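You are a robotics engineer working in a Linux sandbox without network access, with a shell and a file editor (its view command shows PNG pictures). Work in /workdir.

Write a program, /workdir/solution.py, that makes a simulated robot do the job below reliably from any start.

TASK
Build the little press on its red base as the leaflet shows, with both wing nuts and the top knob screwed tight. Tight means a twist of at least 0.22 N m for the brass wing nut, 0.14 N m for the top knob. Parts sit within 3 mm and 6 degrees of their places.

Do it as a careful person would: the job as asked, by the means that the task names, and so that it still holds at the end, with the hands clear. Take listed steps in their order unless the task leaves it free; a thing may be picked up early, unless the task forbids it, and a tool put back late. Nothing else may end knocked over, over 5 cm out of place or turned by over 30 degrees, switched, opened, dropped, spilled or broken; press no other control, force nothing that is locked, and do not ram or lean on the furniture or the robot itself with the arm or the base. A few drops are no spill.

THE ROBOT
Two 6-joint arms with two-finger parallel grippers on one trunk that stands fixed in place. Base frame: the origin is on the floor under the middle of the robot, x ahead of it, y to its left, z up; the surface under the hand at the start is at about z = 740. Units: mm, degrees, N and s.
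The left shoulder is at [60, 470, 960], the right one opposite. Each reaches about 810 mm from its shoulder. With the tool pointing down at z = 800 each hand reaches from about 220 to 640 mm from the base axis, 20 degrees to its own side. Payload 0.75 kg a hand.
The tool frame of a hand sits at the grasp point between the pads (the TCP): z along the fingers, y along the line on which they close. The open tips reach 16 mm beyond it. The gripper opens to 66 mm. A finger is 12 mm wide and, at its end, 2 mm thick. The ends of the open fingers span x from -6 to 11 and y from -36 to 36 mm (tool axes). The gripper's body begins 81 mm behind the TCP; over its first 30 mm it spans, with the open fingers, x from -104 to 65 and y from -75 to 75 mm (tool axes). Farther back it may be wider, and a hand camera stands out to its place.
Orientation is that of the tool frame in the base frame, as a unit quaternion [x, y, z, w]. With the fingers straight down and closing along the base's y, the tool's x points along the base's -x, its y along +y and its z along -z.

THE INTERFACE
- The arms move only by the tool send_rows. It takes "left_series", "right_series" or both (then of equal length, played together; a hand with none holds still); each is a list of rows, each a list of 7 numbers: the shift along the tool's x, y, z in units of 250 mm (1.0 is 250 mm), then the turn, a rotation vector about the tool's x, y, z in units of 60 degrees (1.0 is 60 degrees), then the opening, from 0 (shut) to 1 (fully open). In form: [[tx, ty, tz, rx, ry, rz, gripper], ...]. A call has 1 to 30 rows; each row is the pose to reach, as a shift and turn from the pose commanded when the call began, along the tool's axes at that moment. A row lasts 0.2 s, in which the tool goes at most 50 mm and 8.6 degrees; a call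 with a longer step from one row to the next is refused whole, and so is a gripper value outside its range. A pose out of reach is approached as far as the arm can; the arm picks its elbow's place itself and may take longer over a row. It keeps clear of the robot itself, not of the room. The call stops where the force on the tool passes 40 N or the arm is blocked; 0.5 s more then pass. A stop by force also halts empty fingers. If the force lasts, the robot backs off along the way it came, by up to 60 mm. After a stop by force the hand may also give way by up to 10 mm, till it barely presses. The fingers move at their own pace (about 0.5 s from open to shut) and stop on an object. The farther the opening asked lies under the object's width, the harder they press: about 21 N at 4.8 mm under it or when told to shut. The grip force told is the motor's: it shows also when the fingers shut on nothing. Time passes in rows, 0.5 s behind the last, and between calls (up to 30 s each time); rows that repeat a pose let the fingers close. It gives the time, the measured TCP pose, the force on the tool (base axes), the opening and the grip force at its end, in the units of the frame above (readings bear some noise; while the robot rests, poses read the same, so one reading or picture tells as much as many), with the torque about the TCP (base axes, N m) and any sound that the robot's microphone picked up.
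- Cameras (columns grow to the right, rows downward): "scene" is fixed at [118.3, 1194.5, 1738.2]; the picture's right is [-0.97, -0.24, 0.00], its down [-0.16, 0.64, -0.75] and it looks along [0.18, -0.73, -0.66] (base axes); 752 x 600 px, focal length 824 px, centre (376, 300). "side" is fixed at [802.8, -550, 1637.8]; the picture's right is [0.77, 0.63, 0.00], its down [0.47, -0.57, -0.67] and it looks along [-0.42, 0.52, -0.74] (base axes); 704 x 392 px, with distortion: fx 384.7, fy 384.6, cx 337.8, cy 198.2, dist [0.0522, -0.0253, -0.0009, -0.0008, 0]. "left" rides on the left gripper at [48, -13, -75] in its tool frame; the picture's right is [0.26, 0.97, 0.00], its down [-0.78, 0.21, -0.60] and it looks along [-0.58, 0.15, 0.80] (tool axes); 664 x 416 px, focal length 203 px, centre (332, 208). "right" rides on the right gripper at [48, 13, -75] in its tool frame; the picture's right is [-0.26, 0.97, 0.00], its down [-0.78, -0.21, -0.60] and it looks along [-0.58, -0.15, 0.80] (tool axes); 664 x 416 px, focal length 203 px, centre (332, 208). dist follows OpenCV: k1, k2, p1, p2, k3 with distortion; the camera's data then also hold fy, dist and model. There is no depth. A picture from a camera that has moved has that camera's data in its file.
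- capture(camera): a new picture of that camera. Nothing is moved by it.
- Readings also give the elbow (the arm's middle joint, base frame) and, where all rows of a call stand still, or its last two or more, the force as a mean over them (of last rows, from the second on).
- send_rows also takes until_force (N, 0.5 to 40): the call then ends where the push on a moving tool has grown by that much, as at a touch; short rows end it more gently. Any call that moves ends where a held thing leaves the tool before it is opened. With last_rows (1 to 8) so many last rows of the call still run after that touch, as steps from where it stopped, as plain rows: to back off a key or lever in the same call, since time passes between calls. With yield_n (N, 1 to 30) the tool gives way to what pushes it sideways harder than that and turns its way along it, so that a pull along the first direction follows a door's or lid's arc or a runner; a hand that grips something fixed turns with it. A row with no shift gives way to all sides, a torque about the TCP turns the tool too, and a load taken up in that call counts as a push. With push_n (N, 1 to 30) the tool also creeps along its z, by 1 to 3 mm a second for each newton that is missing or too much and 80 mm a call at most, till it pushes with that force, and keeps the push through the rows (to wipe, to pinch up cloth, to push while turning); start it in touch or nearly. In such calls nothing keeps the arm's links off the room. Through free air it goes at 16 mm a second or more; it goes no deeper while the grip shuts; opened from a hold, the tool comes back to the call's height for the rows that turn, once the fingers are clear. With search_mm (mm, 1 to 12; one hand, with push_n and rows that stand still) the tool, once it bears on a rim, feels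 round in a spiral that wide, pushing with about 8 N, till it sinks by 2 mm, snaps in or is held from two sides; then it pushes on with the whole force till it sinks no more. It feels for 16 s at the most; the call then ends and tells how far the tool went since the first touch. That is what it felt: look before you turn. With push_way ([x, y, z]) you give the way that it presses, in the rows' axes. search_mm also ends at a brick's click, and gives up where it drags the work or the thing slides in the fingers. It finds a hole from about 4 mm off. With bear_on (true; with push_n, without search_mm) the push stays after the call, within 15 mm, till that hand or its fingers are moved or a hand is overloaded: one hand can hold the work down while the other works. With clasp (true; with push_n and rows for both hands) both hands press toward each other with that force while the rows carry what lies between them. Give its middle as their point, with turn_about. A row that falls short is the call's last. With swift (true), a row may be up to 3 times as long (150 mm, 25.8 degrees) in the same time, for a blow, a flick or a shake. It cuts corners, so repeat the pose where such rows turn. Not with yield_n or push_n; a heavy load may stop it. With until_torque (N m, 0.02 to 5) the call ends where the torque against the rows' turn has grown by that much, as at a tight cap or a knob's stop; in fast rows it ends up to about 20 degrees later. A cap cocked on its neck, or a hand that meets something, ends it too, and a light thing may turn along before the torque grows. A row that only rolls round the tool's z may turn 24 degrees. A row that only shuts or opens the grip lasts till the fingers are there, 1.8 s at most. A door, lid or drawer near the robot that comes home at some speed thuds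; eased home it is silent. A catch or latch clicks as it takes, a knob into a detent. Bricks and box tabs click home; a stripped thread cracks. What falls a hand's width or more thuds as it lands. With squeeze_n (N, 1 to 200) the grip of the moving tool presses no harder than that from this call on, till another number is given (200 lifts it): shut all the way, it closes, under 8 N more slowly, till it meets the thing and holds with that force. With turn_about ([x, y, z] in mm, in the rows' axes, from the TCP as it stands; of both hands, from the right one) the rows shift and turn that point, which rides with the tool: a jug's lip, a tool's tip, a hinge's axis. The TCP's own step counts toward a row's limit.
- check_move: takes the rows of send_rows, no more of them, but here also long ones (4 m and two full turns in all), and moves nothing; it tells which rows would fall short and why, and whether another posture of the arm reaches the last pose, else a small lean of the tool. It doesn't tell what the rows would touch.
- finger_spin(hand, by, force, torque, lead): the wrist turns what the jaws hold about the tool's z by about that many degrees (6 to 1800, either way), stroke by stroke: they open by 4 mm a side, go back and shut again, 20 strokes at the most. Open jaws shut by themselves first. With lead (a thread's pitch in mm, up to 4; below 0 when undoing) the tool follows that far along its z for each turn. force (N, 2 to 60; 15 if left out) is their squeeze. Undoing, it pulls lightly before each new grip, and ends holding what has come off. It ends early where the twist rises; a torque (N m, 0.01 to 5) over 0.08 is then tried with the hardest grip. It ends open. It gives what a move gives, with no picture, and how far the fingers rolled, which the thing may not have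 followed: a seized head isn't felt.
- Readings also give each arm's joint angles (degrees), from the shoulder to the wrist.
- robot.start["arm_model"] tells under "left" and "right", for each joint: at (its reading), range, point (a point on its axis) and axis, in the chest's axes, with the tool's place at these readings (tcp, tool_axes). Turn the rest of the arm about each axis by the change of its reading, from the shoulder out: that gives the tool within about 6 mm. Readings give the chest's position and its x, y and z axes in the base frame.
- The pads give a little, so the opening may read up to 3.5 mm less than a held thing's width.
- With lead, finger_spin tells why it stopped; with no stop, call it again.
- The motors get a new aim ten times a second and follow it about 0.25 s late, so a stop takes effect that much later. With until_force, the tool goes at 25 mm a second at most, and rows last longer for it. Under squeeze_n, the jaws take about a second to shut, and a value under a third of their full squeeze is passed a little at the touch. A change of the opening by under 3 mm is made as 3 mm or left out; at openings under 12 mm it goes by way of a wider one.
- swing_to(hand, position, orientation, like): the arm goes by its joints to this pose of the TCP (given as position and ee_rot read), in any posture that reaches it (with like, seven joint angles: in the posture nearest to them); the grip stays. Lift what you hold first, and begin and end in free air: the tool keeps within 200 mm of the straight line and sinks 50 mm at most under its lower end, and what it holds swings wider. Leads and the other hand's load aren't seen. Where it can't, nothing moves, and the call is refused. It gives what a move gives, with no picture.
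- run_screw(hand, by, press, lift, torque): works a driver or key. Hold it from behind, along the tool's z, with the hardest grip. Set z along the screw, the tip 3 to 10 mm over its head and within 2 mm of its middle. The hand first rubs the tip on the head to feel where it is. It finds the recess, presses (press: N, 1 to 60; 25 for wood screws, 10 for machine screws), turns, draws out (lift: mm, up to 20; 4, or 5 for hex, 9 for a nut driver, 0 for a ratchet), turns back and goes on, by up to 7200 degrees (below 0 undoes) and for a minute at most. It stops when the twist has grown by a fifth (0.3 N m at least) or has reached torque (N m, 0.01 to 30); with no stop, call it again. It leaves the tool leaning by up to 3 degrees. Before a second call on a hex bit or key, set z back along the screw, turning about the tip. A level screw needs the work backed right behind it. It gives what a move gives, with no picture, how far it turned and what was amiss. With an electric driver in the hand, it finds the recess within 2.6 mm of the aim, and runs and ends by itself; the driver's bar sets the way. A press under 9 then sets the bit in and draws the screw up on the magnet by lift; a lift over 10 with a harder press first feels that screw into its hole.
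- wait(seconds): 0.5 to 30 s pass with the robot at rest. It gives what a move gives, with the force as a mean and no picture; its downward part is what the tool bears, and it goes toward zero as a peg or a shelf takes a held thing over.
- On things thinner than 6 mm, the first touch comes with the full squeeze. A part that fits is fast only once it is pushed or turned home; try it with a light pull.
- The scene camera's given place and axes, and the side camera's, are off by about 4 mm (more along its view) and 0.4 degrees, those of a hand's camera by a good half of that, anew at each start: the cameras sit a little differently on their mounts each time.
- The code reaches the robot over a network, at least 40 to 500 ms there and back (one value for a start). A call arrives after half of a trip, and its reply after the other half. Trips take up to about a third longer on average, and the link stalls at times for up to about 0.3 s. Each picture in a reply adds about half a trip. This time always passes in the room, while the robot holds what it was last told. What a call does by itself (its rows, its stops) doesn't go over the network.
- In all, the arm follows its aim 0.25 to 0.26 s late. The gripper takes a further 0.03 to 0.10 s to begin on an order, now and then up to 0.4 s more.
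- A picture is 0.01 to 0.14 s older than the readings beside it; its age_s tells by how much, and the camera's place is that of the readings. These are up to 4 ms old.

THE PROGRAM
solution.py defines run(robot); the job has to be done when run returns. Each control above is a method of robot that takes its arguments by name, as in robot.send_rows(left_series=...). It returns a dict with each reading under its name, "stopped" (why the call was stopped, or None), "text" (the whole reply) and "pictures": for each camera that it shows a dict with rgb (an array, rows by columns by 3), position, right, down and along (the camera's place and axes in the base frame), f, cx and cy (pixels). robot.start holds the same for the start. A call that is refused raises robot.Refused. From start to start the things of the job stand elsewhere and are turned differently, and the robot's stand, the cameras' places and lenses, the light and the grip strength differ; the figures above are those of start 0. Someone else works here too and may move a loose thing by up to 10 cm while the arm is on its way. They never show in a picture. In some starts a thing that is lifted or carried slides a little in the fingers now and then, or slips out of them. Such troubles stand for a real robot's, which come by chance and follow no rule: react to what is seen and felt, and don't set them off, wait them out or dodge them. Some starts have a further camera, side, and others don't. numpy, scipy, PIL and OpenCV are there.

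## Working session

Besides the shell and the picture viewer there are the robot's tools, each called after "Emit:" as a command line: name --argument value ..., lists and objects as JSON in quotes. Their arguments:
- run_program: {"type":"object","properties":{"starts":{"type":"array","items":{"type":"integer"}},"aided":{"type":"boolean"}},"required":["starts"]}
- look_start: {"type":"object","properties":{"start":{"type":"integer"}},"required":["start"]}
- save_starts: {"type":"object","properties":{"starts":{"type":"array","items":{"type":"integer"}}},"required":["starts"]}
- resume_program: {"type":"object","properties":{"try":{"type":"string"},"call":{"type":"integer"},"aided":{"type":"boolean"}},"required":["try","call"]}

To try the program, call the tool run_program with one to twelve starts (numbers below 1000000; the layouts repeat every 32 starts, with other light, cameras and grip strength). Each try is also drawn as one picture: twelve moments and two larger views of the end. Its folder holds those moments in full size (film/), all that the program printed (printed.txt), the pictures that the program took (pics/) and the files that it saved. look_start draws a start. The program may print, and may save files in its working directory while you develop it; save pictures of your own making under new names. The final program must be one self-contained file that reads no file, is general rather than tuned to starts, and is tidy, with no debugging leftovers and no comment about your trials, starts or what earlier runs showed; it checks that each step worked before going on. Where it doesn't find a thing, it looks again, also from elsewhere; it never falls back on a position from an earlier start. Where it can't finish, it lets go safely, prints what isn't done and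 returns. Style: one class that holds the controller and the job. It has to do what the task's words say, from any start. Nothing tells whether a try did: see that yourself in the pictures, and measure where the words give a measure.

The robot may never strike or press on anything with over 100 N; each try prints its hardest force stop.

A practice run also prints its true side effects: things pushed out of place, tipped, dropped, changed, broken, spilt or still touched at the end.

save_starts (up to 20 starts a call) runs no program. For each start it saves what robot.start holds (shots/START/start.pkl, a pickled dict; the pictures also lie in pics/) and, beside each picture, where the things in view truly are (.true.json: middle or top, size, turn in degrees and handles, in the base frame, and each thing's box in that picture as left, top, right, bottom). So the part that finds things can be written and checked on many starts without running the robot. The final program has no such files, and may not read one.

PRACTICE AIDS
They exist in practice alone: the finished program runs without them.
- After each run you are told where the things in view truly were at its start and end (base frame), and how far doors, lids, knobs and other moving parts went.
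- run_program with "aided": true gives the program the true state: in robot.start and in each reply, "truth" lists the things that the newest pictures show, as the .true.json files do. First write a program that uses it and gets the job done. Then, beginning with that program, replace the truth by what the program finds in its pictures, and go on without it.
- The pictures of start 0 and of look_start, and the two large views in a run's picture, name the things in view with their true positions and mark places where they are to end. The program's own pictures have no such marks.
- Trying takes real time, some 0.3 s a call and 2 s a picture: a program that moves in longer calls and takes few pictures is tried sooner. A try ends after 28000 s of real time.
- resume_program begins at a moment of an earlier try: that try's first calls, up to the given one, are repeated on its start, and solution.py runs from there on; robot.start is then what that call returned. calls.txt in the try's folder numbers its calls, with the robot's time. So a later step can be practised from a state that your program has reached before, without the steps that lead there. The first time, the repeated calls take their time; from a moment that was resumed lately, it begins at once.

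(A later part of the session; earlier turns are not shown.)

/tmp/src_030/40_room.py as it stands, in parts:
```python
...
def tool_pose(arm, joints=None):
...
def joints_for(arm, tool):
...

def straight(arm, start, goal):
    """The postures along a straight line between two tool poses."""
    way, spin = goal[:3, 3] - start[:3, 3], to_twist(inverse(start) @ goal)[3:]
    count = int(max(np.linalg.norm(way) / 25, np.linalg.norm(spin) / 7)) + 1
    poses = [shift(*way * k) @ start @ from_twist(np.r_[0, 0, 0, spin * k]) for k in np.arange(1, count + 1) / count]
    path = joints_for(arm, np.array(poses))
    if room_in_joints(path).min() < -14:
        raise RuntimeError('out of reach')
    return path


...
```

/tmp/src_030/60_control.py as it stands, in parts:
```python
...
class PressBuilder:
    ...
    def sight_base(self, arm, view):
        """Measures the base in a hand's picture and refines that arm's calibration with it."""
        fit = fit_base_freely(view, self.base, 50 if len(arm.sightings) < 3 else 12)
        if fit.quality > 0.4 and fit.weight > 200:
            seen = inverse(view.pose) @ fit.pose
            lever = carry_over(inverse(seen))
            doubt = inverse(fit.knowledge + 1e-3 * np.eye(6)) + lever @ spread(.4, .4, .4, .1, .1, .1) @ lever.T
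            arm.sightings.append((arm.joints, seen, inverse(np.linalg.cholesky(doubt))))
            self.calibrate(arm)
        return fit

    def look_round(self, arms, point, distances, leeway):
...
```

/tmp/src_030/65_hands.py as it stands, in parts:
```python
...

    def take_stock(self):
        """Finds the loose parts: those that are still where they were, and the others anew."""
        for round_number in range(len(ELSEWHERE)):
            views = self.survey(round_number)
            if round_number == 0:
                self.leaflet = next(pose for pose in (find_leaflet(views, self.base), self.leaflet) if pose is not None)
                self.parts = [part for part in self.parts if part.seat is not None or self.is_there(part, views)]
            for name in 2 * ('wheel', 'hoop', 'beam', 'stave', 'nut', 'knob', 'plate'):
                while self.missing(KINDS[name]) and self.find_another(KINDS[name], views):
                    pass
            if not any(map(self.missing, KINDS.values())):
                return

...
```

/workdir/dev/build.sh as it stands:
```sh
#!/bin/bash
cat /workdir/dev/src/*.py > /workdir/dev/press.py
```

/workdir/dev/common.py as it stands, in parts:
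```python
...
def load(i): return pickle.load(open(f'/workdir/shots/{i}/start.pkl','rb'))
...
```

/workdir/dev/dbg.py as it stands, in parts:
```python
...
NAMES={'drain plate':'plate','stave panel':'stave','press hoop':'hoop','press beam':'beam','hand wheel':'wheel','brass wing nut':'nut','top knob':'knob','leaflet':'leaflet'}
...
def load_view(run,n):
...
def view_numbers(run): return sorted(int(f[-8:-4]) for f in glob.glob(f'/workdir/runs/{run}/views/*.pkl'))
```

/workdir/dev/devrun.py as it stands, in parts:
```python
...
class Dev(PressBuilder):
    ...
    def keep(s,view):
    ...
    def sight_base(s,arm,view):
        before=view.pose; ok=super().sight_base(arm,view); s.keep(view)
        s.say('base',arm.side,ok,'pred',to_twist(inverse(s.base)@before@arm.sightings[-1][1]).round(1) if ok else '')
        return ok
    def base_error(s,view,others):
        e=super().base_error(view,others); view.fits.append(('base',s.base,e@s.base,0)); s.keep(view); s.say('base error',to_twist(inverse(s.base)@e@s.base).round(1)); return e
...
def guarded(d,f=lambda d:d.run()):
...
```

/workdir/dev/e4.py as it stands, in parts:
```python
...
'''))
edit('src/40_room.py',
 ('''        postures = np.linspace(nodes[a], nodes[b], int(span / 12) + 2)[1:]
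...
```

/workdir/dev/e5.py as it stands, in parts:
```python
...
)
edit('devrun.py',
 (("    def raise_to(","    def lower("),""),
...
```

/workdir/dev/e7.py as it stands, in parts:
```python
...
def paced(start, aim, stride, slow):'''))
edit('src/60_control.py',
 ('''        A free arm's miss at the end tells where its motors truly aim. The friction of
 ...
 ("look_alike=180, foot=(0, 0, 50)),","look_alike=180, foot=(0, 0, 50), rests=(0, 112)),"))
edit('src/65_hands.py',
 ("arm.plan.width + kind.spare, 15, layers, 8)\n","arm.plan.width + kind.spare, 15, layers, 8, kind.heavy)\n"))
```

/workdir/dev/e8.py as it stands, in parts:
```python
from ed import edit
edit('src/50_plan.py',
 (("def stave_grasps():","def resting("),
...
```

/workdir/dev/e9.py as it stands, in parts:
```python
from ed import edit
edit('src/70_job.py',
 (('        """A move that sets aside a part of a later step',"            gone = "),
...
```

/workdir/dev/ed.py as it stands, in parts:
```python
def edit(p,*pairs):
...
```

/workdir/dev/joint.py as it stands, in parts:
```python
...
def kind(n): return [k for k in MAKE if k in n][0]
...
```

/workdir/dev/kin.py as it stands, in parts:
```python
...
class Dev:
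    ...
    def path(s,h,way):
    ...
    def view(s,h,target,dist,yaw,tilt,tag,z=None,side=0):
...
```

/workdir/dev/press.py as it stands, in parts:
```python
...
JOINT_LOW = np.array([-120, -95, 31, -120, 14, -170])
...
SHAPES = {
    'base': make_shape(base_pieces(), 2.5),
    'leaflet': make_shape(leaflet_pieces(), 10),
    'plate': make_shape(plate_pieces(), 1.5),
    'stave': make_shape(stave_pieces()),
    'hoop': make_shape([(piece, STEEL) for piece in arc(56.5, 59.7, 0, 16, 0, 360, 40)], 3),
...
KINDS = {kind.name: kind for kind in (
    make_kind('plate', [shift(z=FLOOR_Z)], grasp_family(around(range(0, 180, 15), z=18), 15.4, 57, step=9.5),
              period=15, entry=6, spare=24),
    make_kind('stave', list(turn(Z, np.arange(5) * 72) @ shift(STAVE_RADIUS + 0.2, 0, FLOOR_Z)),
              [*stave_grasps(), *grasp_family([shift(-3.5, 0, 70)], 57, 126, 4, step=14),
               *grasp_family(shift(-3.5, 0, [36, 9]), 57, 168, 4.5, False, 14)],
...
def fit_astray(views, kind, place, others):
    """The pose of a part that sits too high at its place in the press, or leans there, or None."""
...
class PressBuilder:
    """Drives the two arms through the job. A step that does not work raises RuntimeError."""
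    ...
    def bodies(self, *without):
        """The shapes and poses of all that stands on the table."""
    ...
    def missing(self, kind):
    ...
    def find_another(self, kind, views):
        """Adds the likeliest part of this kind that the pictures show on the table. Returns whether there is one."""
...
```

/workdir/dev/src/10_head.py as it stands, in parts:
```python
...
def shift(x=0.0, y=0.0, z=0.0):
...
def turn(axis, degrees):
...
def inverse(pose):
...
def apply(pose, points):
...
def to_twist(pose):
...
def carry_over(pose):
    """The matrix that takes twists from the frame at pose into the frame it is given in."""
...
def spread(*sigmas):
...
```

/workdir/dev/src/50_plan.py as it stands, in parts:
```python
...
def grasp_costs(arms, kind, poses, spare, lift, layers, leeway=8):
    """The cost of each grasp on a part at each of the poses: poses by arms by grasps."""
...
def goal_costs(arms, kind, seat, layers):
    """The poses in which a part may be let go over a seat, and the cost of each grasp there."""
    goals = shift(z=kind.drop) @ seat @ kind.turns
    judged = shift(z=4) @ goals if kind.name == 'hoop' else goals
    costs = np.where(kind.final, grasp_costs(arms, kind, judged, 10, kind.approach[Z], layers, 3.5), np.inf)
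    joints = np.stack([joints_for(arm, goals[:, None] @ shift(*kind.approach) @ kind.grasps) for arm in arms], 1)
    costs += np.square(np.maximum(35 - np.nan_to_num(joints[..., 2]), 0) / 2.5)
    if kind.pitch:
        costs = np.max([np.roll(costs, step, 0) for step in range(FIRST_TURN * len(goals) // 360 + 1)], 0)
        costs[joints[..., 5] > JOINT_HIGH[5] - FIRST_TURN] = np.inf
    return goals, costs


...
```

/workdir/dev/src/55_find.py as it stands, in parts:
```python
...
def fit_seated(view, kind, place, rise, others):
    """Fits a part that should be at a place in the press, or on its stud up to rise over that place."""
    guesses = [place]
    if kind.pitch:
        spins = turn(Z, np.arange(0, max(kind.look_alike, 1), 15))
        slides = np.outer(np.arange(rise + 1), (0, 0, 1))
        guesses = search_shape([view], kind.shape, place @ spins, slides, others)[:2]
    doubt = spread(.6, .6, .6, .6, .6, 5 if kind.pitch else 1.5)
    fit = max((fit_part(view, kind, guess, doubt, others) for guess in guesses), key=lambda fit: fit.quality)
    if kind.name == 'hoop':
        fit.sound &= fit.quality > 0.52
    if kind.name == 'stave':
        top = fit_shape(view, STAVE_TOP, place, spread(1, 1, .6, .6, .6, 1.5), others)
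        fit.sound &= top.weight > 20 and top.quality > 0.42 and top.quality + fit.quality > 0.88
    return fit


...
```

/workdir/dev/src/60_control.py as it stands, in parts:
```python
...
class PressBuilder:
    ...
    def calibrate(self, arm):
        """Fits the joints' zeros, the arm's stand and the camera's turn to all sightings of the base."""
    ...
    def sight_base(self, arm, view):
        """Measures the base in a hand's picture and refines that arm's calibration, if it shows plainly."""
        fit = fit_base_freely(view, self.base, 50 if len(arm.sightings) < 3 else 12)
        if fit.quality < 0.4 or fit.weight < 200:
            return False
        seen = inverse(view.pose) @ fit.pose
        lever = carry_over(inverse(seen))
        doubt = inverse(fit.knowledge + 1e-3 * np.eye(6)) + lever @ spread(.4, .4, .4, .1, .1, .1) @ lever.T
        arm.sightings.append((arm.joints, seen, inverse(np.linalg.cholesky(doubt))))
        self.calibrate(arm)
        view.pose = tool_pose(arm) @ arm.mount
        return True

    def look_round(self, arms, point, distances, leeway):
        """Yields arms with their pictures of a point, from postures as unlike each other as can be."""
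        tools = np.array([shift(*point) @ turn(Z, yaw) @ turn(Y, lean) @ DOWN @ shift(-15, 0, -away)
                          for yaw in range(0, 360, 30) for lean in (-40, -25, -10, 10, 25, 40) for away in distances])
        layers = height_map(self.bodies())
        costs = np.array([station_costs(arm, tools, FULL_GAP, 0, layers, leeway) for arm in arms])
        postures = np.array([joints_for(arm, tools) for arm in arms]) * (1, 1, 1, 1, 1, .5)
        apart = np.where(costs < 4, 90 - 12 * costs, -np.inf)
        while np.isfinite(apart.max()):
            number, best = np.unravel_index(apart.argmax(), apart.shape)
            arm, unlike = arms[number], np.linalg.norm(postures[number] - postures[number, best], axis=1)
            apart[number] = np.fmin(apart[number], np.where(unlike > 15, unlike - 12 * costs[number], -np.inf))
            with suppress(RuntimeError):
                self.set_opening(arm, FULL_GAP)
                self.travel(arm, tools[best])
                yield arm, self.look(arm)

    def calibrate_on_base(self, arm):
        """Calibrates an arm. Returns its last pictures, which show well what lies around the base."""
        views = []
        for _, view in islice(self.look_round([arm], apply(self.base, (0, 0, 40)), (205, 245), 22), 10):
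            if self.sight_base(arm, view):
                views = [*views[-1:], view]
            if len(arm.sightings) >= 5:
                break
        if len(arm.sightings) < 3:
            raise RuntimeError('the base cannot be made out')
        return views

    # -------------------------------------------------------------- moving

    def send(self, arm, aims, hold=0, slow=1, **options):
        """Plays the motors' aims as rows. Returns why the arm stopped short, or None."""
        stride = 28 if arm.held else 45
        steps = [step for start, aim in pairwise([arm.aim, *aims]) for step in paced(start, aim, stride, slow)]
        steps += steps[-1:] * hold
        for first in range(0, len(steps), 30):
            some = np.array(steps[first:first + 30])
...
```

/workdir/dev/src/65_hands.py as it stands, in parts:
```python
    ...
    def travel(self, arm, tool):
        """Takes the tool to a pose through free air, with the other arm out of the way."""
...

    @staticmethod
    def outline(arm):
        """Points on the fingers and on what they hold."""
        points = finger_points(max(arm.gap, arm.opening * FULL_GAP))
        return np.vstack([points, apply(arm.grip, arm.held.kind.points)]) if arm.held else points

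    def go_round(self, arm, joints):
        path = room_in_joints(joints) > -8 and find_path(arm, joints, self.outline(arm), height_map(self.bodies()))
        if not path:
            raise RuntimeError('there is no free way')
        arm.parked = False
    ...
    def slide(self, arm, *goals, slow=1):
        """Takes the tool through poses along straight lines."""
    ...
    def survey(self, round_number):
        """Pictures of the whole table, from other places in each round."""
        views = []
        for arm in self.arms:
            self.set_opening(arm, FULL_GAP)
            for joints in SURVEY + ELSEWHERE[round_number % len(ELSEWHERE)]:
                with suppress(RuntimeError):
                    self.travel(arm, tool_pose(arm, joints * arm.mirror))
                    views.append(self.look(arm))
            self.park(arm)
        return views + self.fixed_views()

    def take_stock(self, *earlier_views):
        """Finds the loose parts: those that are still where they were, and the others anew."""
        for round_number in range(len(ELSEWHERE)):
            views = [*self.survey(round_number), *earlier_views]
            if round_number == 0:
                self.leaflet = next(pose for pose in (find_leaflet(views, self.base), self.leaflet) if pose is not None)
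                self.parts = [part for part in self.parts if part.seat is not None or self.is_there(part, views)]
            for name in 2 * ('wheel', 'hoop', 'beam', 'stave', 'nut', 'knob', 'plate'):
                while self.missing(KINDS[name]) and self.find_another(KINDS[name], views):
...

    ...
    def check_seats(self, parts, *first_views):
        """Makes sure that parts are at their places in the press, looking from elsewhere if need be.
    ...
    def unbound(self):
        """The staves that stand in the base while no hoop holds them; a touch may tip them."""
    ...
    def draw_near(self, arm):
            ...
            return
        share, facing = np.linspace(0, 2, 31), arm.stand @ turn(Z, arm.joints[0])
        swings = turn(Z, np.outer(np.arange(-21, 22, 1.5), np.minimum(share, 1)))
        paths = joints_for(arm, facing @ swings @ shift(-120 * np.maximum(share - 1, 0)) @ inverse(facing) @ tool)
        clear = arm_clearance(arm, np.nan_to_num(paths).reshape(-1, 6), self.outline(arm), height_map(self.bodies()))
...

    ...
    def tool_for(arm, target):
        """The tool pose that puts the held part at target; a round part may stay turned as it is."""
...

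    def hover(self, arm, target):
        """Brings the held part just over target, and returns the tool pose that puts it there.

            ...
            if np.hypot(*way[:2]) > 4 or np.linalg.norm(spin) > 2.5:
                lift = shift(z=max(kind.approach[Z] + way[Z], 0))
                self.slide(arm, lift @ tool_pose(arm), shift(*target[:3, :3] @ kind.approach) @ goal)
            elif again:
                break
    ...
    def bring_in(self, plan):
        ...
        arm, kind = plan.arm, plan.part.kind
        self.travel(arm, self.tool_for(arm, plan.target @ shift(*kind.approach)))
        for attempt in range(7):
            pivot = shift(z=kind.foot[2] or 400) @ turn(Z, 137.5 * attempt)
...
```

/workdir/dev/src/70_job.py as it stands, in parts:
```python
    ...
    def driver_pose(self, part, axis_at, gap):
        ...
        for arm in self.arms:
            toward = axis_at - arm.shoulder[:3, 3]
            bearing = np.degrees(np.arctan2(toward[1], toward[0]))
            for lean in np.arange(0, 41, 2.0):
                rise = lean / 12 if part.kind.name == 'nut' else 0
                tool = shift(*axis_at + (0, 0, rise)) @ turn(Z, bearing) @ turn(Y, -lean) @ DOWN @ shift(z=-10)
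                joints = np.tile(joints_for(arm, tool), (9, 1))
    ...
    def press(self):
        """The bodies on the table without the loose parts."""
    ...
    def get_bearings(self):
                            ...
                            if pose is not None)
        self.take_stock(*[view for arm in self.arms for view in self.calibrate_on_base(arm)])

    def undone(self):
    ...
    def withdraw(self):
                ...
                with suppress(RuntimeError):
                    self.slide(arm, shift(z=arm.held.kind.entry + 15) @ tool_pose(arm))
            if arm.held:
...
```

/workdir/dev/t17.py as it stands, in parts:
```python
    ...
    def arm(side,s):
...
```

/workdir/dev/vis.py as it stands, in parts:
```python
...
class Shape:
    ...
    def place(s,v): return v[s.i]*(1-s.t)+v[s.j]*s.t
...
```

```bash
cd /workdir/dev; python - <<'EOF'
from ed import edit
edit('src/50_plan.py',
("grasp_costs(arms, kind, judged, 10, kind.approach[Z], layers, 3.5)","grasp_costs(arms, kind, judged, 10, kind.entry + 25, layers, 3.5)"),
("goals[:, None] @ shift(*kind.approach) @ kind.grasps)","shift(z=kind.entry + 25) @ goals[:, None] @ kind.grasps)"))
edit('src/65_hands.py',
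("""    def hover(self, arm, target):
""","""    @staticmethod
    def raised(arm, tool, way):
        \"\"\"A tool pose shifted by way. Beyond easy reach the held part also leans toward the shoulder, about its foot.\"\"\"
        tool = shift(*way) @ tool
        pivot = facing(arm, apply(tool @ arm.grip, arm.held.kind.foot))
        tools = pivot @ turn(Y, -np.arange(0, 9, 2)) @ inverse(pivot) @ tool
        return tools[np.minimum(np.nan_to_num(joints_for(arm, tools)[:, 2]), JOINT_LOW[2]).argmax()]

    def hover(self, arm, target):
"""),
("""                lift = shift(z=max(kind.approach[Z] + way[Z], 0))
                self.slide(arm, lift @ tool_pose(arm), shift(*target[:3, :3] @ kind.approach) @ goal)
""","""                self.slide(arm, self.raised(arm, tool_pose(arm), (0, 0, max(kind.approach[Z] + way[Z], 0))),
                           self.raised(arm, goal, target[:3, :3] @ kind.approach))
"""),
("""        self.travel(arm, self.tool_for(arm, plan.target @ shift(*kind.approach)))
""","""        self.travel(arm, self.raised(arm, self.tool_for(arm, plan.target), plan.target[:3, :3] @ kind.approach))
"""),
("""        share, facing = np.linspace(0, 2, 31), arm.stand @ turn(Z, arm.joints[0])
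""","""        share, waist = np.linspace(0, 2, 31), arm.stand @ turn(Z, arm.joints[0])
"""),
("facing @ swings @ shift(-120 * np.maximum(share - 1, 0)) @ inverse(facing) @ tool","waist @ swings @ shift(-120 * np.maximum(share - 1, 0)) @ inverse(waist) @ tool"))
edit('src/40_room.py',("""def straight(arm, start, goal):""","""def facing(arm, point):
    \"\"\"The upright frame at a point whose x leads away from the arm's shoulder.\"\"\"
    x, y, _ = point - arm.shoulder[:3, 3]
    return shift(*point) @ turn(Z, np.degrees(np.arctan2(y, x)))


def straight(arm, start, goal):"""))
edit('src/70_job.py',("""            toward = axis_at - arm.shoulder[:3, 3]
            bearing = np.degrees(np.arctan2(toward[1], toward[0]))
""",""),
("tool = shift(*axis_at + (0, 0, rise)) @ turn(Z, bearing) @ turn(Y, -lean)","tool = facing(arm, axis_at + (0, 0, rise)) @ turn(Y, -lean)"),
("self.slide(arm, shift(z=arm.held.kind.entry + 15) @ tool_pose(arm))","self.slide(arm, self.raised(arm, tool_pose(arm), (0, 0, arm.held.kind.approach[Z] - 10)))"))
EOF
./build.sh; (python t17.py 2 3 7 9 12 4 > /tmp/q1.txt & python t17.py 14 16 18 8 5 19 > /tmp/q2.txt; wait); cat /tmp/q1.txt /tmp/q2.txt | sed 's/stave/S/g; s/plate[^;]*; //' | cut -c1-420; cat mock.py | head -80
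```

```text
2 [457.  -4.] 12s S l 2.9(30,30); S l 5.2(40,40); S~ l 8.8(10,10); S l 3.0(30,30); S~ l 9.0(30,30); S r 0.7(10,10); S~* r 12.3(28,28); S r 1.2(10,10); hoop r 0.1(0,0); beam r 7.7(31,31); nut~ l 7.4(25,30); nut l 0.2(0,0)Dl0; nut~ r 7.2(35,20); nut r 0.1(5,5)Dr0; wheel r 1.5(10,10); knob r 2.2(21,21)Dr14
3 [454. -52.] 11s S~* r 22.2(56,56); nut~ r 18.6(25,32); S r 3.2(30,30); S~ l 6.8(10,10); S r 1.1(20,20); S l 3.6(30,30); S l 2.2(20,20); S~ l 13.2(30,30); S r 0.8(10,10); hoop r 0.0(0,0); beam r 2.8(21,21); nut r 2.6(30,30)Dl6; nut~ r 7.4(15,40); nut r 0.3(0,0)Dr0; wheel r 0.1(0,0); knob r 0.4(10,10)Dr4
7 [457.  -1.] 11s wheel~ r 16.1(40,40); plate l 1.3(10,10); S l 2.5(30,30); S l 5.3(40,40); S l 3.4(30,30); S r 0.8(10,10); S~ l 8.6(30,30); S r 1.2(10,10); hoop r 0.1(0,0); beam r 2.9(32,32); nut~ l 7.4(30,25); nut r 0.3(5,5)Dr0; nut~ r 13.1(15,15); nut~ r 7.3(30,25); nut l 0.2(5,5)Dl0; wheel r 1.8(20,20); knob r 2.3(31,31)Dl16
9 [406. -46.] 7s S* l 6.1(28,28); S l 3.6(30,30); S l 0.9(20,20); S l 5.0(30,30); S~ l 10.9(40,40); S r 1.2(10,10); hoop r 0.0(0,0); beam r 0.3(0,0); nut~ r 8.4(20,35); nut l 0.0(0,0)Dl0; nut~ r 9.2(10,45); nut r 0.2(0,0)Dr0; wheel r 0.0(0,0); knob r 0.3(10,10)Dr0
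12 [448. 104.] 10s S l 1.9(20,20); S l 1.1(10,10); S l 2.4(0,0); S l 1.6(10,10); S~ l 9.2(20,20); S l 0.9(10,10); hoop r 2.6(32,32); beam~ r 10.0(32,32); beam l 2.4(32,32); nut~ r 8.5(10,45); nut l 1.0(20,20)Dl8; nut~ l 24.9(35,35); nut~ r 7.1(30,25); nut l 0.2(0,0)Dl0; wheel r 5.5(40,40); knob l 1.1(0,0)Dl0
4 [457.  47.] 9s S l 3.5(30,30); S l 1.1(20,20); S l 3.1(30,30); S l 1.6(10,10); S l 0.7(10,10); hoop r 1.1(21,21); beam r 8.7(42,42); nut~ r 7.1(35,20); nut r 0.3(10,10)Dr4; nut~ l 23.8(50,50); nut~ l 7.4(25,30); nut l 0.1(0,0)Dl0; wheel r 3.0(30,30); knob l 2.6(31,31)Dl6
14 [514.   2.] 7s S* l 12.5(56,56); S l 3.4(30,30); S l 8.6(50,50); S l 1.1(20,20); S~* l 15.1(28,28); S l 4.1(30,30); hoop r 1.3(21,21); beam~ r 52.6(63,63); beam r 9.2(42,42); nut~ l 7.7(30,25); nut l 0.6(15,15)Dl6; nut~ l 7.9(30,25); nut r 0.8(15,15)Dr8; wheel r 3.5(30,30); knob l 3.7(40,40)Dl26
16 [502.  50.] 6s nut~ r 16.4(40,20); S l 2.9(30,30); S l 3.0(30,30); S l 3.2(30,30); S l 0.7(10,10); S l 1.6(10,10); hoop r 2.6(32,32); beam~ r 38.2(52,52); beam l 2.4(32,32); nut r 1.3(20,20)Dr14; nut~ r 7.0(30,25); nut l 0.2(0,0)Dl0; wheel r 5.5(40,40); knob r 6.2(50,50)Dl14
18 [451.  -1.] 6s S l 2.7(30,30); S l 3.9(30,30); S l 3.8(30,30); S l 2.6(30,30); S~* l 12.3(28,28); S l 1.2(10,10); hoop r 0.1(0,0); beam r 1.6(21,21); nut~ r 7.2(40,15); nut r 0.0(0,0)Dr0; nut~ l 7.0(20,35); nut l 0.1(0,0)Dl0; wheel r 1.8(20,20); knob r 2.4(30,30)Dl14
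8 [397. -43.] 6s S l 3.3(30,30); S r 4.3(30,30); S l 1.2(10,10); S l 2.6(30,30); S~ l 8.4(30,30); S r 0.7(10,10); hoop r 0.0(0,0); beam r 0.1(0,0); nut~ r 8.0(35,20); nut l 0.7(0,0)Dl0; nut~ r 7.4(30,25); nut r 0.1(0,0)Dr0; wheel r 0.0(0,0); knob r 4.5(21,21)Dr0
5 [457. -49.] 8s S r 3.0(30,30); S r 1.0(20,20); S l 3.0(30,30); S l 1.7(20,20); S~ l 9.1(30,30); S r 1.1(10,10); hoop r 0.0(0,0); beam r 4.9(31,31); nut~ l 7.4(25,30); nut l 0.3(10,10)Dl6; nut~* l 22.1(30,30); nut~ l 7.5(30,25); nut r 0.6(5,5)Dr0; wheel r 0.2(0,0); knob r 0.9(10,10)Dr6
19 [412.  47.] 12s S l 3.5(30,30); S l 3.3(30,30); S l 1.5(10,10); S l 1.5(10,10); S l 0.7(10,10); hoop r 0.2(0,0); beam l 7.7(31,31); nut~ r 14.3(5,5); nut~ r 7.1(25,30); nut r 0.1(0,0)Dr0; nut~* l 19.0(35,35); nut~ l 7.9(10,45); nut l 0.3(10,10)Dl0; wheel r 1.9(20,20); knob l 2.2(20,20)Dl0
"""Kinematic stand-in for the robot: only for shaking out coding errors."""
from devrun import *
RN={v:k for k,v in NAMES.items()}
class Mock:
    class Refused(Exception): pass
    def __init__(s,i):
        st=load(i); s.t=0; s.st=st
        s.base=shift(*pickle.load(open('/workdir/dev/bases.pkl','rb'))[i][:2,3],TABLE_Z); L=pickle.load(open('/workdir/dev/leaflets.pkl','rb'))
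        s.leaflet=L[i] if i!=14 else s.base@shift(260)
        s.parts=[SimpleNamespace(kind=KINDS[NAMES[t['name']]],pose=true_pose(t),turned=0,seat=None) for t in truth(i) if NAMES.get(t['name']) in KINDS]
        for p in s.parts: p.pose=spot_of(p.kind,p.pose)@nearest_rest(p.kind,p.pose)
        s.arms={}
        for side in('left','right'):
            sh=shift(*np.add(st['chest position'],st['arm_model'][side]['point'][1])); j=backward(inverse(sh)@PressBuilder.read_pose(st,side))
            s.arms[side]=SimpleNamespace(sh=sh,j=j,cmd=sh@forward(j+joint_play(j)[0]),gap=66.,held=None,F=0.,T=0.,tool=sh@forward(j))
        s.start=dict(st); s.start.update(s.reply()); s.start['pictures']={c:s.picture(c) for c in st['pictures']}
    def truth(s):
        out=[]
        for p in s.parts:
            c=apply(p.pose,p.kind.shape.corners); out.append(dict(name=RN[p.kind.name],centre=apply(p.pose,p.kind.middle).round(),yaw=yaw_of(p.pose),tilt=tilt_of(p.pose),size=[0,0,2*p.kind.middle[2]],foot_top_z=[c[:,2].min(),c[:,2].max()]))
        return out
    def reply(s,stopped=None):
        r=dict(stopped=stopped,text='',time_s=s.t,truth=[{k:(list(v) if isinstance(v,np.ndarray) else v) for k,v in t.items()} for t in s.truth()])
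        for side,a in s.arms.items():
            r.update({side+'_position':list(a.tool[:3,3]),side+'_ee_rot':list(Rotation.from_matrix(a.tool[:3,:3]).as_quat()),side+'_finger_gap':a.gap,side+'_grasp_force':0,side+'_contact_force':[0,0,round(a.F,1)],side+'_ft_torque':list(-a.T*a.tool[:3,2])})
        return r
    def picture(s,c):
        p=dict(s.st['pictures'][c]); p.pop('dist',None); bodies=[(SHAPES['base'],s.base),(SHAPES['leaflet'],s.leaflet)]+[(q.kind.shape,q.pose) for q in s.parts]
        if c in s.arms:
            a=s.arms[c]; T=a.tool@nominal_mount(c); p.update(position=T[:3,3],right=T[:3,0],down=T[:3,1],along=T[:3,2]); bodies.append((make_shape(finger_pieces(a.gap),50),a.tool))
        B=inverse(given_pose(p)); H,W=p['rgb'].shape[:2]; v=SimpleNamespace(focal=p['f']*2,centre=np.array([p['cx'],p['cy']])*2-.5); im=np.ones((2*H,2*W,3),np.float32); zb=np.full((2*H,2*W),1e6,np.float32)
        for sh,T in bodies:
            T=B@T; eye=inverse(T)[:3,3]
            for k,piece in enumerate(sh.pieces[:len(sh.first)]):
                P=apply(T,piece)
                if P[:,2].min()<5: continue
                u=project(v,P); lo=np.maximum(np.floor(u.min(0)),0).astype(int); hi=np.minimum(np.ceil(u.max(0)),(2*W-1,2*H-1)).astype(int)
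                if (hi<lo).any(): continue
                m=np.zeros((hi-lo+1)[::-1],np.uint8); hull=cv2.convexHull((u-lo).round().astype(np.int32)); cv2.fillConvexPoly(m,hull,1); cv2.polylines(m,[hull],True,1,2); yy,xx=np.nonzero(m); yy=yy+lo[1]; xx=xx+lo[0]
                if not len(xx): continue
                rays=(np.c_[(np.c_[xx,yy]-v.centre)/v.focal,np.ones(len(xx))]@T[:3,:3]).astype(np.float32); f=np.flatnonzero(sh.owner==k); pl=sh.planes[f]; sl=pl[:,:3]@rays.T; sl[sl==0]=1e-9
                cr=-(pl[:,:3]@eye+pl[:,3]).astype(np.float32)[:,None]/sl; en=np.where(sl<0,cr,-np.inf); d=en.max(0); ok=(d<np.where(sl>0,cr,np.inf).min(0))&(d>0)&(d<zb[yy,xx]); face=f[en[:,ok].argmax(0)]
                n=sh.planes[face,:3]@(given_pose(p)@T)[:3,:3].T; zb[yy[ok],xx[ok]]=d[ok]; im[yy[ok],xx[ok]]=PAINTS[sh.paint[face]]*(.7+.3*n@np.array([.3,.4,.87]))[:,None]*np.where(sh.paint[face]==STEEL,1.25,1)[:,None]
        p['rgb']=np.clip(cv2.resize(im,(W,H),interpolation=cv2.INTER_AREA)*(150,148,132),0,255).astype(np.uint8); return p
    def capture(s,camera): return dict(pictures={camera:s.picture(camera)},truth=s.reply()['truth'])
    def floor(s,p):
        for k,seat in enumerate(p.kind.seats):
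            S=s.base@seat
            if (np.hypot(*(S-p.pose)[:2,3])<(4 if p.pose[2,3]>S[2,3]+p.kind.drop+p.kind.entry-3 else 12) and p.pose[2,3]>S[2,3]-15) or p.seat==k: return S[2,3]+(p.kind.drop-min(p.turned/360*p.kind.pitch,p.kind.drop) if p.kind.pitch else 0),k
        return TABLE_Z+p.pose[2,3]-apply(p.pose,p.kind.shape.corners)[:,2].min(),None
    def send_rows(s,left_series=None,right_series=None,until_torque=None,squeeze_n=None,**k):
        a=s.arms['left' if left_series else 'right']; rows=left_series or right_series; c0=a.cmd; s.t+=.7; assert 1<=len(rows)<=30; T0=a.T
        for row in rows:
            cmd=c0@from_twist(np.array(row[:6])*np.repeat([250,60],3)); d=to_twist(inverse(a.cmd)@cmd); a.cmd=cmd; s.t+=.2
            if np.linalg.norm(d[:3])>50 or np.linalg.norm(d[3:])>(24 if np.abs(d[:5]).max()<.01 else 8.6): raise s.Refused('step %s'%d)
            aim=backward(inverse(a.sh)@cmd); assert np.isfinite(aim).all(); m,h=joint_play(a.j); r0=a.j[5]; a.j=np.clip(a.j,aim-m-h,aim-m+h); T=a.sh@forward(a.j); a.F=3.; up=TABLE_Z-apply(T,finger_points(np.array(a.gap)))[:,2].min()
            want=row[6]*66
            if a.held:
                p=a.held; p.pose=T@a.grip; z,k=s.floor(p); up=max(up,z-p.pose[2,3])
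                if p.seat is not None: up=z-p.pose[2,3]; a.F=3+np.clip(up,-9,0)*2.5
            if up>0 or (a.held and a.held.seat is not None): T=shift(z=up)@T; a.j=backward(inverse(a.sh)@T); a.F+=2.5*max(up,0)
            a.tool=T; a.T=0
            if a.held:
                p.pose=T@a.grip
                if k is not None and p.kind.pitch and up>-.5 and a.j[5]>r0+2: p.seat=k
                if want>a.gap:
                    a.held=None
                    p.pose=(shift(*(s.base@p.kind.seats[k])[:2,3],z)@turn(Z,yaw_of(p.pose))) if k is not None else spot_of(p.kind,p.pose)@nearest_rest(p.kind,p.pose)
            for p in s.parts:
                if p.seat is not None and np.linalg.norm(apply(p.pose,p.kind.middle)-T[:3,3])<30 and a.gap<30 and a.j[5]>r0:
                    p.turned+=a.j[5]-r0; full=p.kind.drop/p.kind.pitch*360; a.T=.05+max(p.turned-full,0)*.01
                    if not a.held: p.pose=shift(*p.pose[:2,3],s.floor(p)[0])@turn(Z,yaw_of(p.pose)-a.j[5]+r0)
            if not a.held:
                if want<5 and a.gap>want+1:
                    for p in s.parts:
                        q=apply(inverse(T)@p.pose,p.kind.shape.points); q=q[(abs(q[:,0]-3.6)<9)&(q[:,2]<17)&(q[:,2]>-15)&(abs(q[:,1])<a.gap/2)]
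                        if len(q)>3:
                            G=to_twist(inverse(T)@p.pose@p.kind.grasps); want=p.kind.widths[np.abs(G[:,:3]).sum(1).argmin()] if p.kind.name!='nut' else min(p.kind.widths,key=lambda w:abs(w-np.ptp(q[:,1]))); a.held=p; a.grip=inverse(T)@p.pose; break
                a.gap=float(want)
            if until_torque and a.T>T0+until_torque: a.cmd=a.tool; return s.reply('torque')
```

```bash
cd /workdir/dev; (timeout 560 python mock.py 2 > /tmp/mock.txt 2>&1 &) ; ls ../runs | tr '\n' ' ' | sed 's/0[01][0-9]_start[0-9]* //g' | cut -c1-900; echo; python t80.py /tmp/c.pkl $(ls ../runs | grep -E '^02[89]_start[0-9]+$') 2>&1 | tail -3
python - <<'EOF'
import pickle,numpy as np
R=sum([pickle.load(open('/tmp/%s.pkl'%c,'rb')) for c in 'abc'],[])
np.set_printoptions(suppress=True,precision=2,linewidth=200)
ok=lambda r:r[6]>20 and r[7]>.42 and r[7]+r[10]>.88 and r[10]>.3
G=[r for r in R if r[3] and r[4]<25 and r[5]<3]
print(len(G),np.mean([ok(r) for r in G]),np.mean([ok(r) for r in G if r[6]>20]))
for run in sorted({r[0] for r in G}):
    g=np.array([(r[7],r[7]+r[10]) for r in G if r[0]==run and r[6]>20])
    if len(g) and g[:,1].min()<1: print(run,len(g),g.min(0),np.median(g,0))
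print('false accepts',[(r[:3],np.array(r[4:])) for r in R if ok(r) and not r[3]])
print(np.sort([r[7]+r[10] for r in R if not r[3] and r[6]>20])[-5:])
for r in R:
    if r[3] and not(r[4]<25 and r[5]<3): print(r[:3],np.array(r[4:]),ok(r))
EOF
```

```text
020_start0 021_start0 022_start1 022_start10 022_start11 022_start2 022_start4 022_start5 022_start6 022_start7 022_start8 022_start9 023_start0 023_start12 023_start13 023_start14 023_start15 023_start16 023_start17 023_start18 023_start19 023_start3 024_start0 024_start12 024_start14 024_start15 024_start16 024_start17 024_start18 024_start2 024_start3 024_start7 025_start34 025_start35 025_start39 025_start44 025_start45 025_start46 025_start48 025_start49 025_start50 025_start51 026_start46 026_start48 027_start46 027_start48 028_start34 028_start46 028_start48 028_start51 029_start14 029_start16 029_start46 029_start48 030_start66 030_start67 030_start71 030_start76 030_start77 030_start78 030_start80 030_start81 030_start82 030_start83 mock_start14 mock_start3 

145 0.8068965517241379 1.0
030_start66 12 [0.52 0.95] [0.65 1.28]
030_start71 9 [0.47 0.94] [0.66 1.2 ]
030_start76 11 [0.47 0.93] [0.57 1.1 ]
030_start80 13 [0.46 0.9 ] [0.7  1.31]
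030_start82 11 [0.51 0.96] [0.6  1.13]
false accepts []
[0.61 0.64 0.65 0.67 0.68]
('030_start71', 236, 1) [ 12.31  10.    39.01   0.31   1.13 141.72   0.38   0.82   1.18] False
('030_start71', 269, 1) [ 5.05 22.   24.28  0.08  0.12 66.96  0.19  0.12  0.19] False
('030_start71', 354, 1) [  4.92  22.    59.86   0.09   0.4  137.71   0.12   0.19   0.25] False
('030_start71', 354, 4) [18.56 19.    0.    0.    0.   45.24  0.22  0.07  0.17] False
('030_start76', 343, 2) [ 53.27 120.    57.6    0.27   0.32 155.76   0.21   0.1    0.12] False
```

```bash
cd /workdir/dev; python t80.py /tmp/c.pkl $(ls ../runs | grep -E '^02[345]_start[0-9]+$') 2>&1 | tail -3
python - <<'EOF'
import pickle,numpy as np
R=sum([pickle.load(open('/tmp/%s.pkl'%c,'rb')) for c in 'abc'],[])
np.set_printoptions(suppress=True,precision=2,linewidth=200)
ok=lambda r:r[6]>20 and r[7]>.4 and r[7]+r[10]>.84 and r[10]>.3
G=[r for r in R if r[3] and r[4]<25 and r[5]<3]
print(len(G),np.mean([ok(r) for r in G]),np.mean([ok(r) for r in G if r[6]>20]))
for run in sorted({r[0] for r in G}):
    g=np.array([(r[7],r[7]+r[10]) for r in G if r[0]==run and r[6]>20])
    if len(g) and g[:,1].min()<.9: print(run,len(g),g.min(0),np.median(g,0))
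print('false accepts',[(r[:3],np.array(r[4:])) for r in R if ok(r) and not r[3] and r[4]>25])
print(np.sort([r[7]+r[10] for r in R if not r[3] and r[6]>20 and r[4]>25])[-8:])
for r in R:
    if r[3] and not(r[4]<25 and r[5]<3): print(r[:3],np.array(r[4:]),ok(r))
EOF
cat /tmp/mock.txt | tail -5
```

```text
552 0.8043478260869565 0.9673202614379085
023_start14 7 [0.35 0.77] [0.53 0.95]
023_start15 14 [0.47 0.84] [0.57 1.02]
024_start0 14 [0.44 0.87] [0.64 1.07]
024_start14 13 [0.22 0.52] [0.49 0.9 ]
024_start15 14 [0.48 0.85] [0.6  1.06]
024_start17 13 [0.42 0.71] [0.51 0.94]
025_start34 11 [0.48 0.86] [0.62 1.14]
025_start45 13 [0.49 0.89] [0.58 1.05]
025_start49 13 [0.44 0.81] [0.56 1.03]
030_start80 13 [0.46 0.9 ] [0.7  1.31]
false accepts []
[0.64 0.64 0.64 0.65 0.66 0.67 0.68 0.69]
('030_start71', 236, 1) [ 12.31  10.    39.01   0.31   1.13 141.72   0.38   0.82   1.18] False
('030_start71', 269, 1) [ 5.05 22.   24.28  0.08  0.12 66.96  0.19  0.12  0.19] False
('030_start71', 354, 1) [  4.92  22.    59.86   0.09   0.4  137.71   0.12   0.19   0.25] False
('030_start71', 354, 4) [18.56 19.    0.    0.    0.   45.24  0.22  0.07  0.17] False
('030_start76', 343, 2) [ 53.27 120.    57.6    0.27   0.32 155.76   0.21   0.1    0.12] False
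('024_start12', 388, 2) [ 62.18   0.    54.25   0.2    0.43 109.75   0.27   0.26   0.09] False
('024_start2', 452, 3) [  7.39 180.    51.19   0.53   0.48  86.78   0.47   0.34   0.25] True
('024_start3', 415, 2) [  6.3  180.    46.71   0.63   0.72 131.34   0.47   0.35   0.31] True
The press is built.
```

```bash
cd /workdir/dev; sed -i 's/top.quality > 0.42 and top.quality + fit.quality > 0.88/top.quality > 0.36 and top.quality + fit.quality > 0.78/' src/55_find.py; ./build.sh; cat > t81.py <<'EOF'
import os
os.environ['OMP_NUM_THREADS']='1'; os.environ['OPENBLAS_NUM_THREADS']='1'
from dbg import *
from ck import *
import sys
cv2.setNumThreads(1)
# first take_stock with and without the last calibration views
def err(d,tr):
    out=[]
    for p in d.parts:
        c=[t for t in tr if NAMES.get(t['name'])==p.kind.name]
        out.append((p.kind.name,min((apply(p.pose,p.kind.middle)-t['centre'])[:2] for t in c) if 0 else sorted([(apply(p.pose,p.kind.middle)-np.array(t['centre']))[:2] for t in c],key=np.linalg.norm)[0] if c else np.array([99,99])))
    m=np.median([e for _,e in out],0); return ' '.join('%s%d'%(n[:2],np.linalg.norm(e-m)) for n,e in out if np.linalg.norm(e-m)>3.5)+' n=%d'%len(out)
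for run in sys.argv[1:]:
    log=open(f'/workdir/runs/{run}/log.txt').read().split('\n')
    sv=eval([l for l in log if 'SURVEY 0' in l][0].split('SURVEY 0')[1])
    cal={s:[int(l.split()[0]) for l in log if ' base '+s in l and 'True' in l][-2:] for s in('left','right')}
    V=[load_view(run,n) for n in sv]; C=[load_view(run,n) for s in cal for n in cal[s]]
    tr={}
    for v in V+C:
        for t in v.truth: tr[t['name'],tuple(np.round(np.array(t['centre'])/8))]=t
    last=load_view(run,[n for n in view_numbers(run) if n>sv[-1]][0])
    for views in(V,V+C):
        d=PressBuilder.__new__(PressBuilder); d.arms=[]; d.base=V[0].bodies[0][1]; d.leaflet=last.leaflet; d.parts=[]; d.mistakes=[]; t0=time.process_time()
        for name in 2*('wheel','hoop','beam','stave','nut','knob','plate'):
            while d.missing(KINDS[name]) and d.find_another(KINDS[name],views): pass
        print(run,len(views),'%.0fs'%(time.process_time()-t0),err(d,list(tr.values())),flush=True)
EOF
(python t81.py 030_start66 030_start67 030_start71 030_start76 030_start77 025_start45 025_start49 025_start50 > /tmp/r1.txt 2>&1 & python t81.py 030_start78 030_start80 030_start81 030_start82 030_start83 025_start46 025_start44 025_start51 > /tmp/r2.txt 2>&1; wait); cat /tmp/r1.txt /tmp/r2.txt
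```

```text
030_start66 10 46s  n=12
030_start66 14 44s st4 n=12
030_start67 10 18s wh3 st4 pl11 n=12
030_start67 14 21s st4 st3 kn4 pl10 n=12
030_start71 10 26s  n=12
030_start71 14 34s  n=12
030_start76 10 38s  n=12
030_start76 14 38s st3 n=12
030_start77 9 24s kn5 n=12
030_start77 13 26s  n=12
025_start45 10 40s kn4 n=12
025_start45 14 34s  n=12
025_start49 10 20s  n=12
025_start49 14 23s  n=12
025_start50 10 16s  n=12
025_start50 14 18s  n=12
030_start78 10 32s wh4 kn4 n=12
030_start78 14 27s wh4 kn5 n=12
030_start80 10 25s pl3 n=12
030_start80 14 21s  n=12
030_start81 10 16s  n=12
030_start81 14 19s  n=12
030_start82 10 20s st3 kn5 n=12
030_start82 14 21s st3 kn5 n=12
030_start83 10 25s  n=12
030_start83 14 23s  n=12
025_start46 10 39s pl4 n=12
025_start46 14 32s pl4 n=12
025_start44 9 29s  n=12
025_start44 13 30s nu11 nu5 n=12
025_start51 10 18s  n=12
025_start51 14 20s  n=12
```

```bash
cd /workdir/dev; grep -E "  new |BASE" ../runs/030_start67/log.txt | head -16 | cut -c1-140; grep -E "fit nut|lies" ../runs/030_start67/log.txt | grep nut | head -8 | cut -c1-190; grep -E "  new nut" ../runs/025_start44/log.txt | head -2;  grep -E "fit nut" ../runs/025_start44/log.txt | head -3 | cut -c1-190
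```

```text
48 145s     new wheel [497.9 -367.4 740.4 y4 t0] true [ 497 -363  746] y-176 t0 z[740 752]
48 145s     new hoop [348.1 -299.9 740.0 y-1 t0] true [ 352 -294  748] y-71 t0 z[740 756]
48 145s     new beam [617.4 -281.6 739.5 y-92 t0] true [ 619 -276  797] y-92 t0 z[740 855]
48 145s     new stave [427.9 299.2 739.8 y-67 t0] true [430 310 780] y-67 t0 z[740 820]
48 145s     new stave [601.4 -21.8 739.9 y-174 t1] true [606 -13 780] y-174 t0 z[740 820]
48 145s     new stave [551.9 161.0 740.2 y46 t0] true [550 170 780] y46 t0 z[740 820]
48 145s     new stave [529.7 59.3 739.9 y-46 t0] true [531  69 780] y-46 t0 z[740 820]
48 145s     new stave [306.0 285.6 739.9 y168 t0] true [313 292 780] y167 t0 z[740 820]
48 145s     new nut [558.8 -27.8 748.8 y-98 t90] true [549 -21 749] y-97 t90 z[740 758]
48 145s     new nut [325.7 -119.8 748.8 y-48 t91] true [ 320 -122  749] y-47 t90 z[740 758]
48 145s     new knob [505.9 -477.3 739.8 y-2 t0] true [ 510 -473  751] y-22 t0 z[740 762]
48 145s     new plate [690.4 196.7 740.8 y1 t1] true [686 212 753] y134 t0 z[740 767]
48 145s  BASE [456.7 -57.6]
424 845s   fit nut q0.72 w169 [325.7 -123.9 748.5 y-48 t91] moved [ 3.  -0.3  2.7  0.1  0.   1.2] true [ 320 -122  749] y-47 t90 z[740 758]
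426 847s   fit nut q0.77 w164 [325.6 -124.2 748.8 y-48 t91] moved [ 0.1  0.4  0.2 -0.1 -0.2  0.1] true [ 320 -122  749] y-47 t90 z[740 758]
438 861s   fit nut q0.75 w126 [325.6 -124.7 768.7 y-48 t91] moved [-0.4  0.9  0.2 -0.2  1.   1.9] true [ 320 -122  769] y-46 t90 z[759 778]
441 872s   fit nut q0.78 w126 [315.6 111.8 770.3 y146 t34] moved [-0.1  0.1  0.1 -0.9  0.2 -0.5] true [323 126 780] y146 t34 z[765 795]
449 880s   fit nut q0.81 w97 [314.3 109.4 740.7 y145 t0] moved [ 0.1  3.8  0.7  0.  -0.2  1.2] true [318 118 751] y146 t0 z[740 763]
453 898s   fit nut q0.69 w149 [316.6 111.8 740.3 y146 t0] moved [-0.4 -3.3 -0.4  0.2  0.2  0.7] true [318 118 751] y146 t0 z[740 763]
455 900s   fit nut q0.60 w152 [316.3 112.0 740.6 y146 t0] moved [ 0.3 -0.   0.3  0.   0.1  0.2] true [318 118 751] y146 t0 z[740 763]
461 907s   fit nut q0.59 w122 [313.5 113.4 758.4 y146 t1] moved [ 0.2 -0.2 -0.3 -0.5 -0.3  0.1] true [316 120 770] y145 t1 z[758 782]
51 136s     new nut [609.0 52.2 748.9 y24 t91] true [616  37 749] y27 t90 z[740 758]
51 136s     new nut [390.9 -300.4 753.1 y-37 t117] true [ 387 -312  749] y-38 t90 z[740 758]
370 591s   fit nut q0.47 w140 [390.1 -298.8 752.6 y-36 t117] moved [-1.6 -0.9 -0.5  0.3  0.9 -0.2] true [ 387 -312  749] y-38 t90 z[740 758]
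372 599s   fit nut q0.66 w165 [390.6 -300.1 747.7 y-38 t90] moved [ 0.1 -0.8  1.2  0.3  2.1 -3.2] true [ 387 -312  749] y-38 t90 z[740 758]
374 601s   fit nut q0.69 w163 [390.1 -299.7 747.7 y-38 t91] moved [-0.6 -0.  -0.1  0.2  0.8  0.2] true [ 387 -312  749] y-38 t90 z[740 758]
```

```bash
cd /workdir/dev; python - <<'EOF'
from ed import edit
edit('src/60_control.py',
(("""        \"\"\"Calibrates an arm. Returns its last pictures""","    # -------------------------------------------------------------- moving"),
"""        for _, view in islice(self.look_round([arm], apply(self.base, (0, 0, 40)), (205, 245), 22), 10):
            self.sight_base(arm, view)
            if len(arm.sightings) >= 5:
                return
        if len(arm.sightings) < 3:
            raise RuntimeError('the base cannot be made out')

"""),
(("        if fit.quality < 0.4 or fit.weight < 200:","    def look_round"),"""        if fit.quality > 0.4 and fit.weight > 200:
            seen = inverse(view.pose) @ fit.pose
            lever = carry_over(inverse(seen))
            doubt = inverse(fit.knowledge + 1e-3 * np.eye(6)) + lever @ spread(.4, .4, .4, .1, .1, .1) @ lever.T
            arm.sightings.append((arm.joints, seen, inverse(np.linalg.cholesky(doubt))))
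            self.calibrate(arm)

"""),
("""refines that arm's calibration, if it shows plainly.\"\"\"""","""refines that arm's calibration with it.\"\"\""""))
edit('src/65_hands.py',("def take_stock(self, *earlier_views):","def take_stock(self):"),("views = [*self.survey(round_number), *earlier_views]","views = self.survey(round_number)"))
edit('src/70_job.py',("""        self.take_stock(*[view for arm in self.arms for view in self.calibrate_on_base(arm)])
""","""        for arm in self.arms:
            self.calibrate_on_base(arm)
        self.take_stock()
"""))
edit('devrun.py',("ok=super().sight_base(arm,view); s.keep(view)","n=len(arm.sightings); super().sight_base(arm,view); ok=len(arm.sightings)>n"),("        return ok\n",""))
EOF
./build.sh; cat > t82.py <<'EOF'
from dbg import *
K=KINDS['stave']
for run,ns,k in(('030_start71',[236],1),('030_start71',[269],1),('030_start71',[354],1),('030_start71',[269,354],1),('030_start71',[354],4),('030_start76',[343],2)):
    V=[load_view(run,n) for n in ns]; v=V[-1]; place=v.bodies[0][1]@K.seats[k]
    others=[(SHAPES[nm],T) for nm,T in v.bodies if not(nm=='stave' and np.linalg.norm(T[:3,3]-place[:3,3])<12)]
    t0=time.time(); p=fit_astray(V,K,place,others); print(run,ns,k,None if p is None else to_twist(inverse(place)@p).round(1),'%.1fs'%(time.time()-t0))
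EOF
python t82.py; cat /tmp/mock.txt | tail; cat > ../solution.py <<'EOF'
import sys; sys.path.insert(0,'/workdir/dev')
from devrun import *
def run(robot):
    press.MOST_SETBACKS=5
    d=Dev(robot,resume='030_start71/ck/354',limit=2600)
    def go(d):
        with suppress(RuntimeError): d.check_seats(d.unbound())
        d.take_stock()
        d.skip=('beam','nut','wheel','knob')
        d.run()
    guarded(d,go)
EOF
ls ../runs/030_start71/ck | sort -n | tr '\n' ' '
```

```text
030_start71 [236] 1 [-0.9 -1.5  2.2 -5.9 -2.5 -2. ] 0.5s
030_start71 [269] 1 [-2.5  1.9  5.5 -3.2 17.5  0.4] 0.4s
030_start71 [354] 1 [-8.6  1.2  7.5 -3.4 24.9 -2.5] 0.5s
030_start71 [269, 354] 1 [-0.1 -1.   0.5 -1.1 20.9  1. ] 0.9s
030_start71 [354] 4 [-2.9  1.7  1.6  2.2 17.   1.8] 0.3s
030_start76 [343] 2 None 0.5s
The press is built.
51.pkl 79.pkl 102.pkl 131.pkl 166.pkl 198.pkl 236.pkl 269.pkl 293.pkl 354.pkl 386.pkl 422.pkl 463.pkl 489.pkl 518.pkl 628.pkl 665.pkl 699.pkl 804.pkl 843.pkl 879.pkl 
```

Emit:
resume_program --try "030_start71" --call 354 --aided true

```text
start 71: the program ran to its end; ended at 1208 s after 315 calls; force stops 0; side effects: none; picture: runs/031_start71/film.png
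truly, at the start (base frame, mm): drain plate middle [619.0, 96.0, 753.0], turned -164.0 degrees; stave panel middle [324.0, 5.0, 780.0], turned 124.0 degrees; stave panel middle [591.0, 209.0, 780.0], turned 92.0 degrees; stave panel middle [465.0, 353.0, 780.0], turned 172.0 degrees; stave panel middle [473.0, 134.0, 780.0], turned 38.0 degrees; stave panel middle [406.0, 233.0, 780.0], turned 108.0 degrees; press hoop middle [341.0, -213.0, 748.0], turned 93.0 degrees; press beam middle [599.0, -331.0, 797.0], turned 14.0 degrees; hand wheel middle [632.0, -37.0, 746.0], turned 129.0 degrees; brass wing nut middle [315.0, 104.0, 749.0], turned 152.0 degrees; brass wing nut middle [586.0, -180.0, 749.0], turned 140.0 degrees; top knob middle [654.0, -200.0, 751.0], turned 72.0 degrees
truly, at the end (base frame, mm): drain plate middle [461.0, 0.0, 768.0], turned -167.0 degrees; stave panel middle [422.0, 29.0, 794.0], turned 144.0 degrees; stave panel middle [507.0, 0.0, 794.0], turned 0.0 degrees; stave panel middle [475.0, 45.0, 794.0], turned 70.0 degrees; stave panel middle [422.0, -29.0, 794.0], turned -144.0 degrees; stave panel middle [475.0, -45.0, 794.0], turned -71.0 degrees; press hoop middle [459.0, 0.0, 820.0], turned 154.0 degrees; press beam middle [599.0, -331.0, 797.0], turned 14.0 degrees; hand wheel middle [613.0, -469.0, 746.0], turned 123.0 degrees; brass wing nut middle [315.0, 104.0, 749.0], turned 152.0 degrees; brass wing nut middle [586.0, -180.0, 749.0], turned 140.0 degrees; top knob middle [654.0, -200.0, 751.0], turned 72.0 degrees
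stave: there is no free way
stave: it slipped out of the fingers
The press is built.
```

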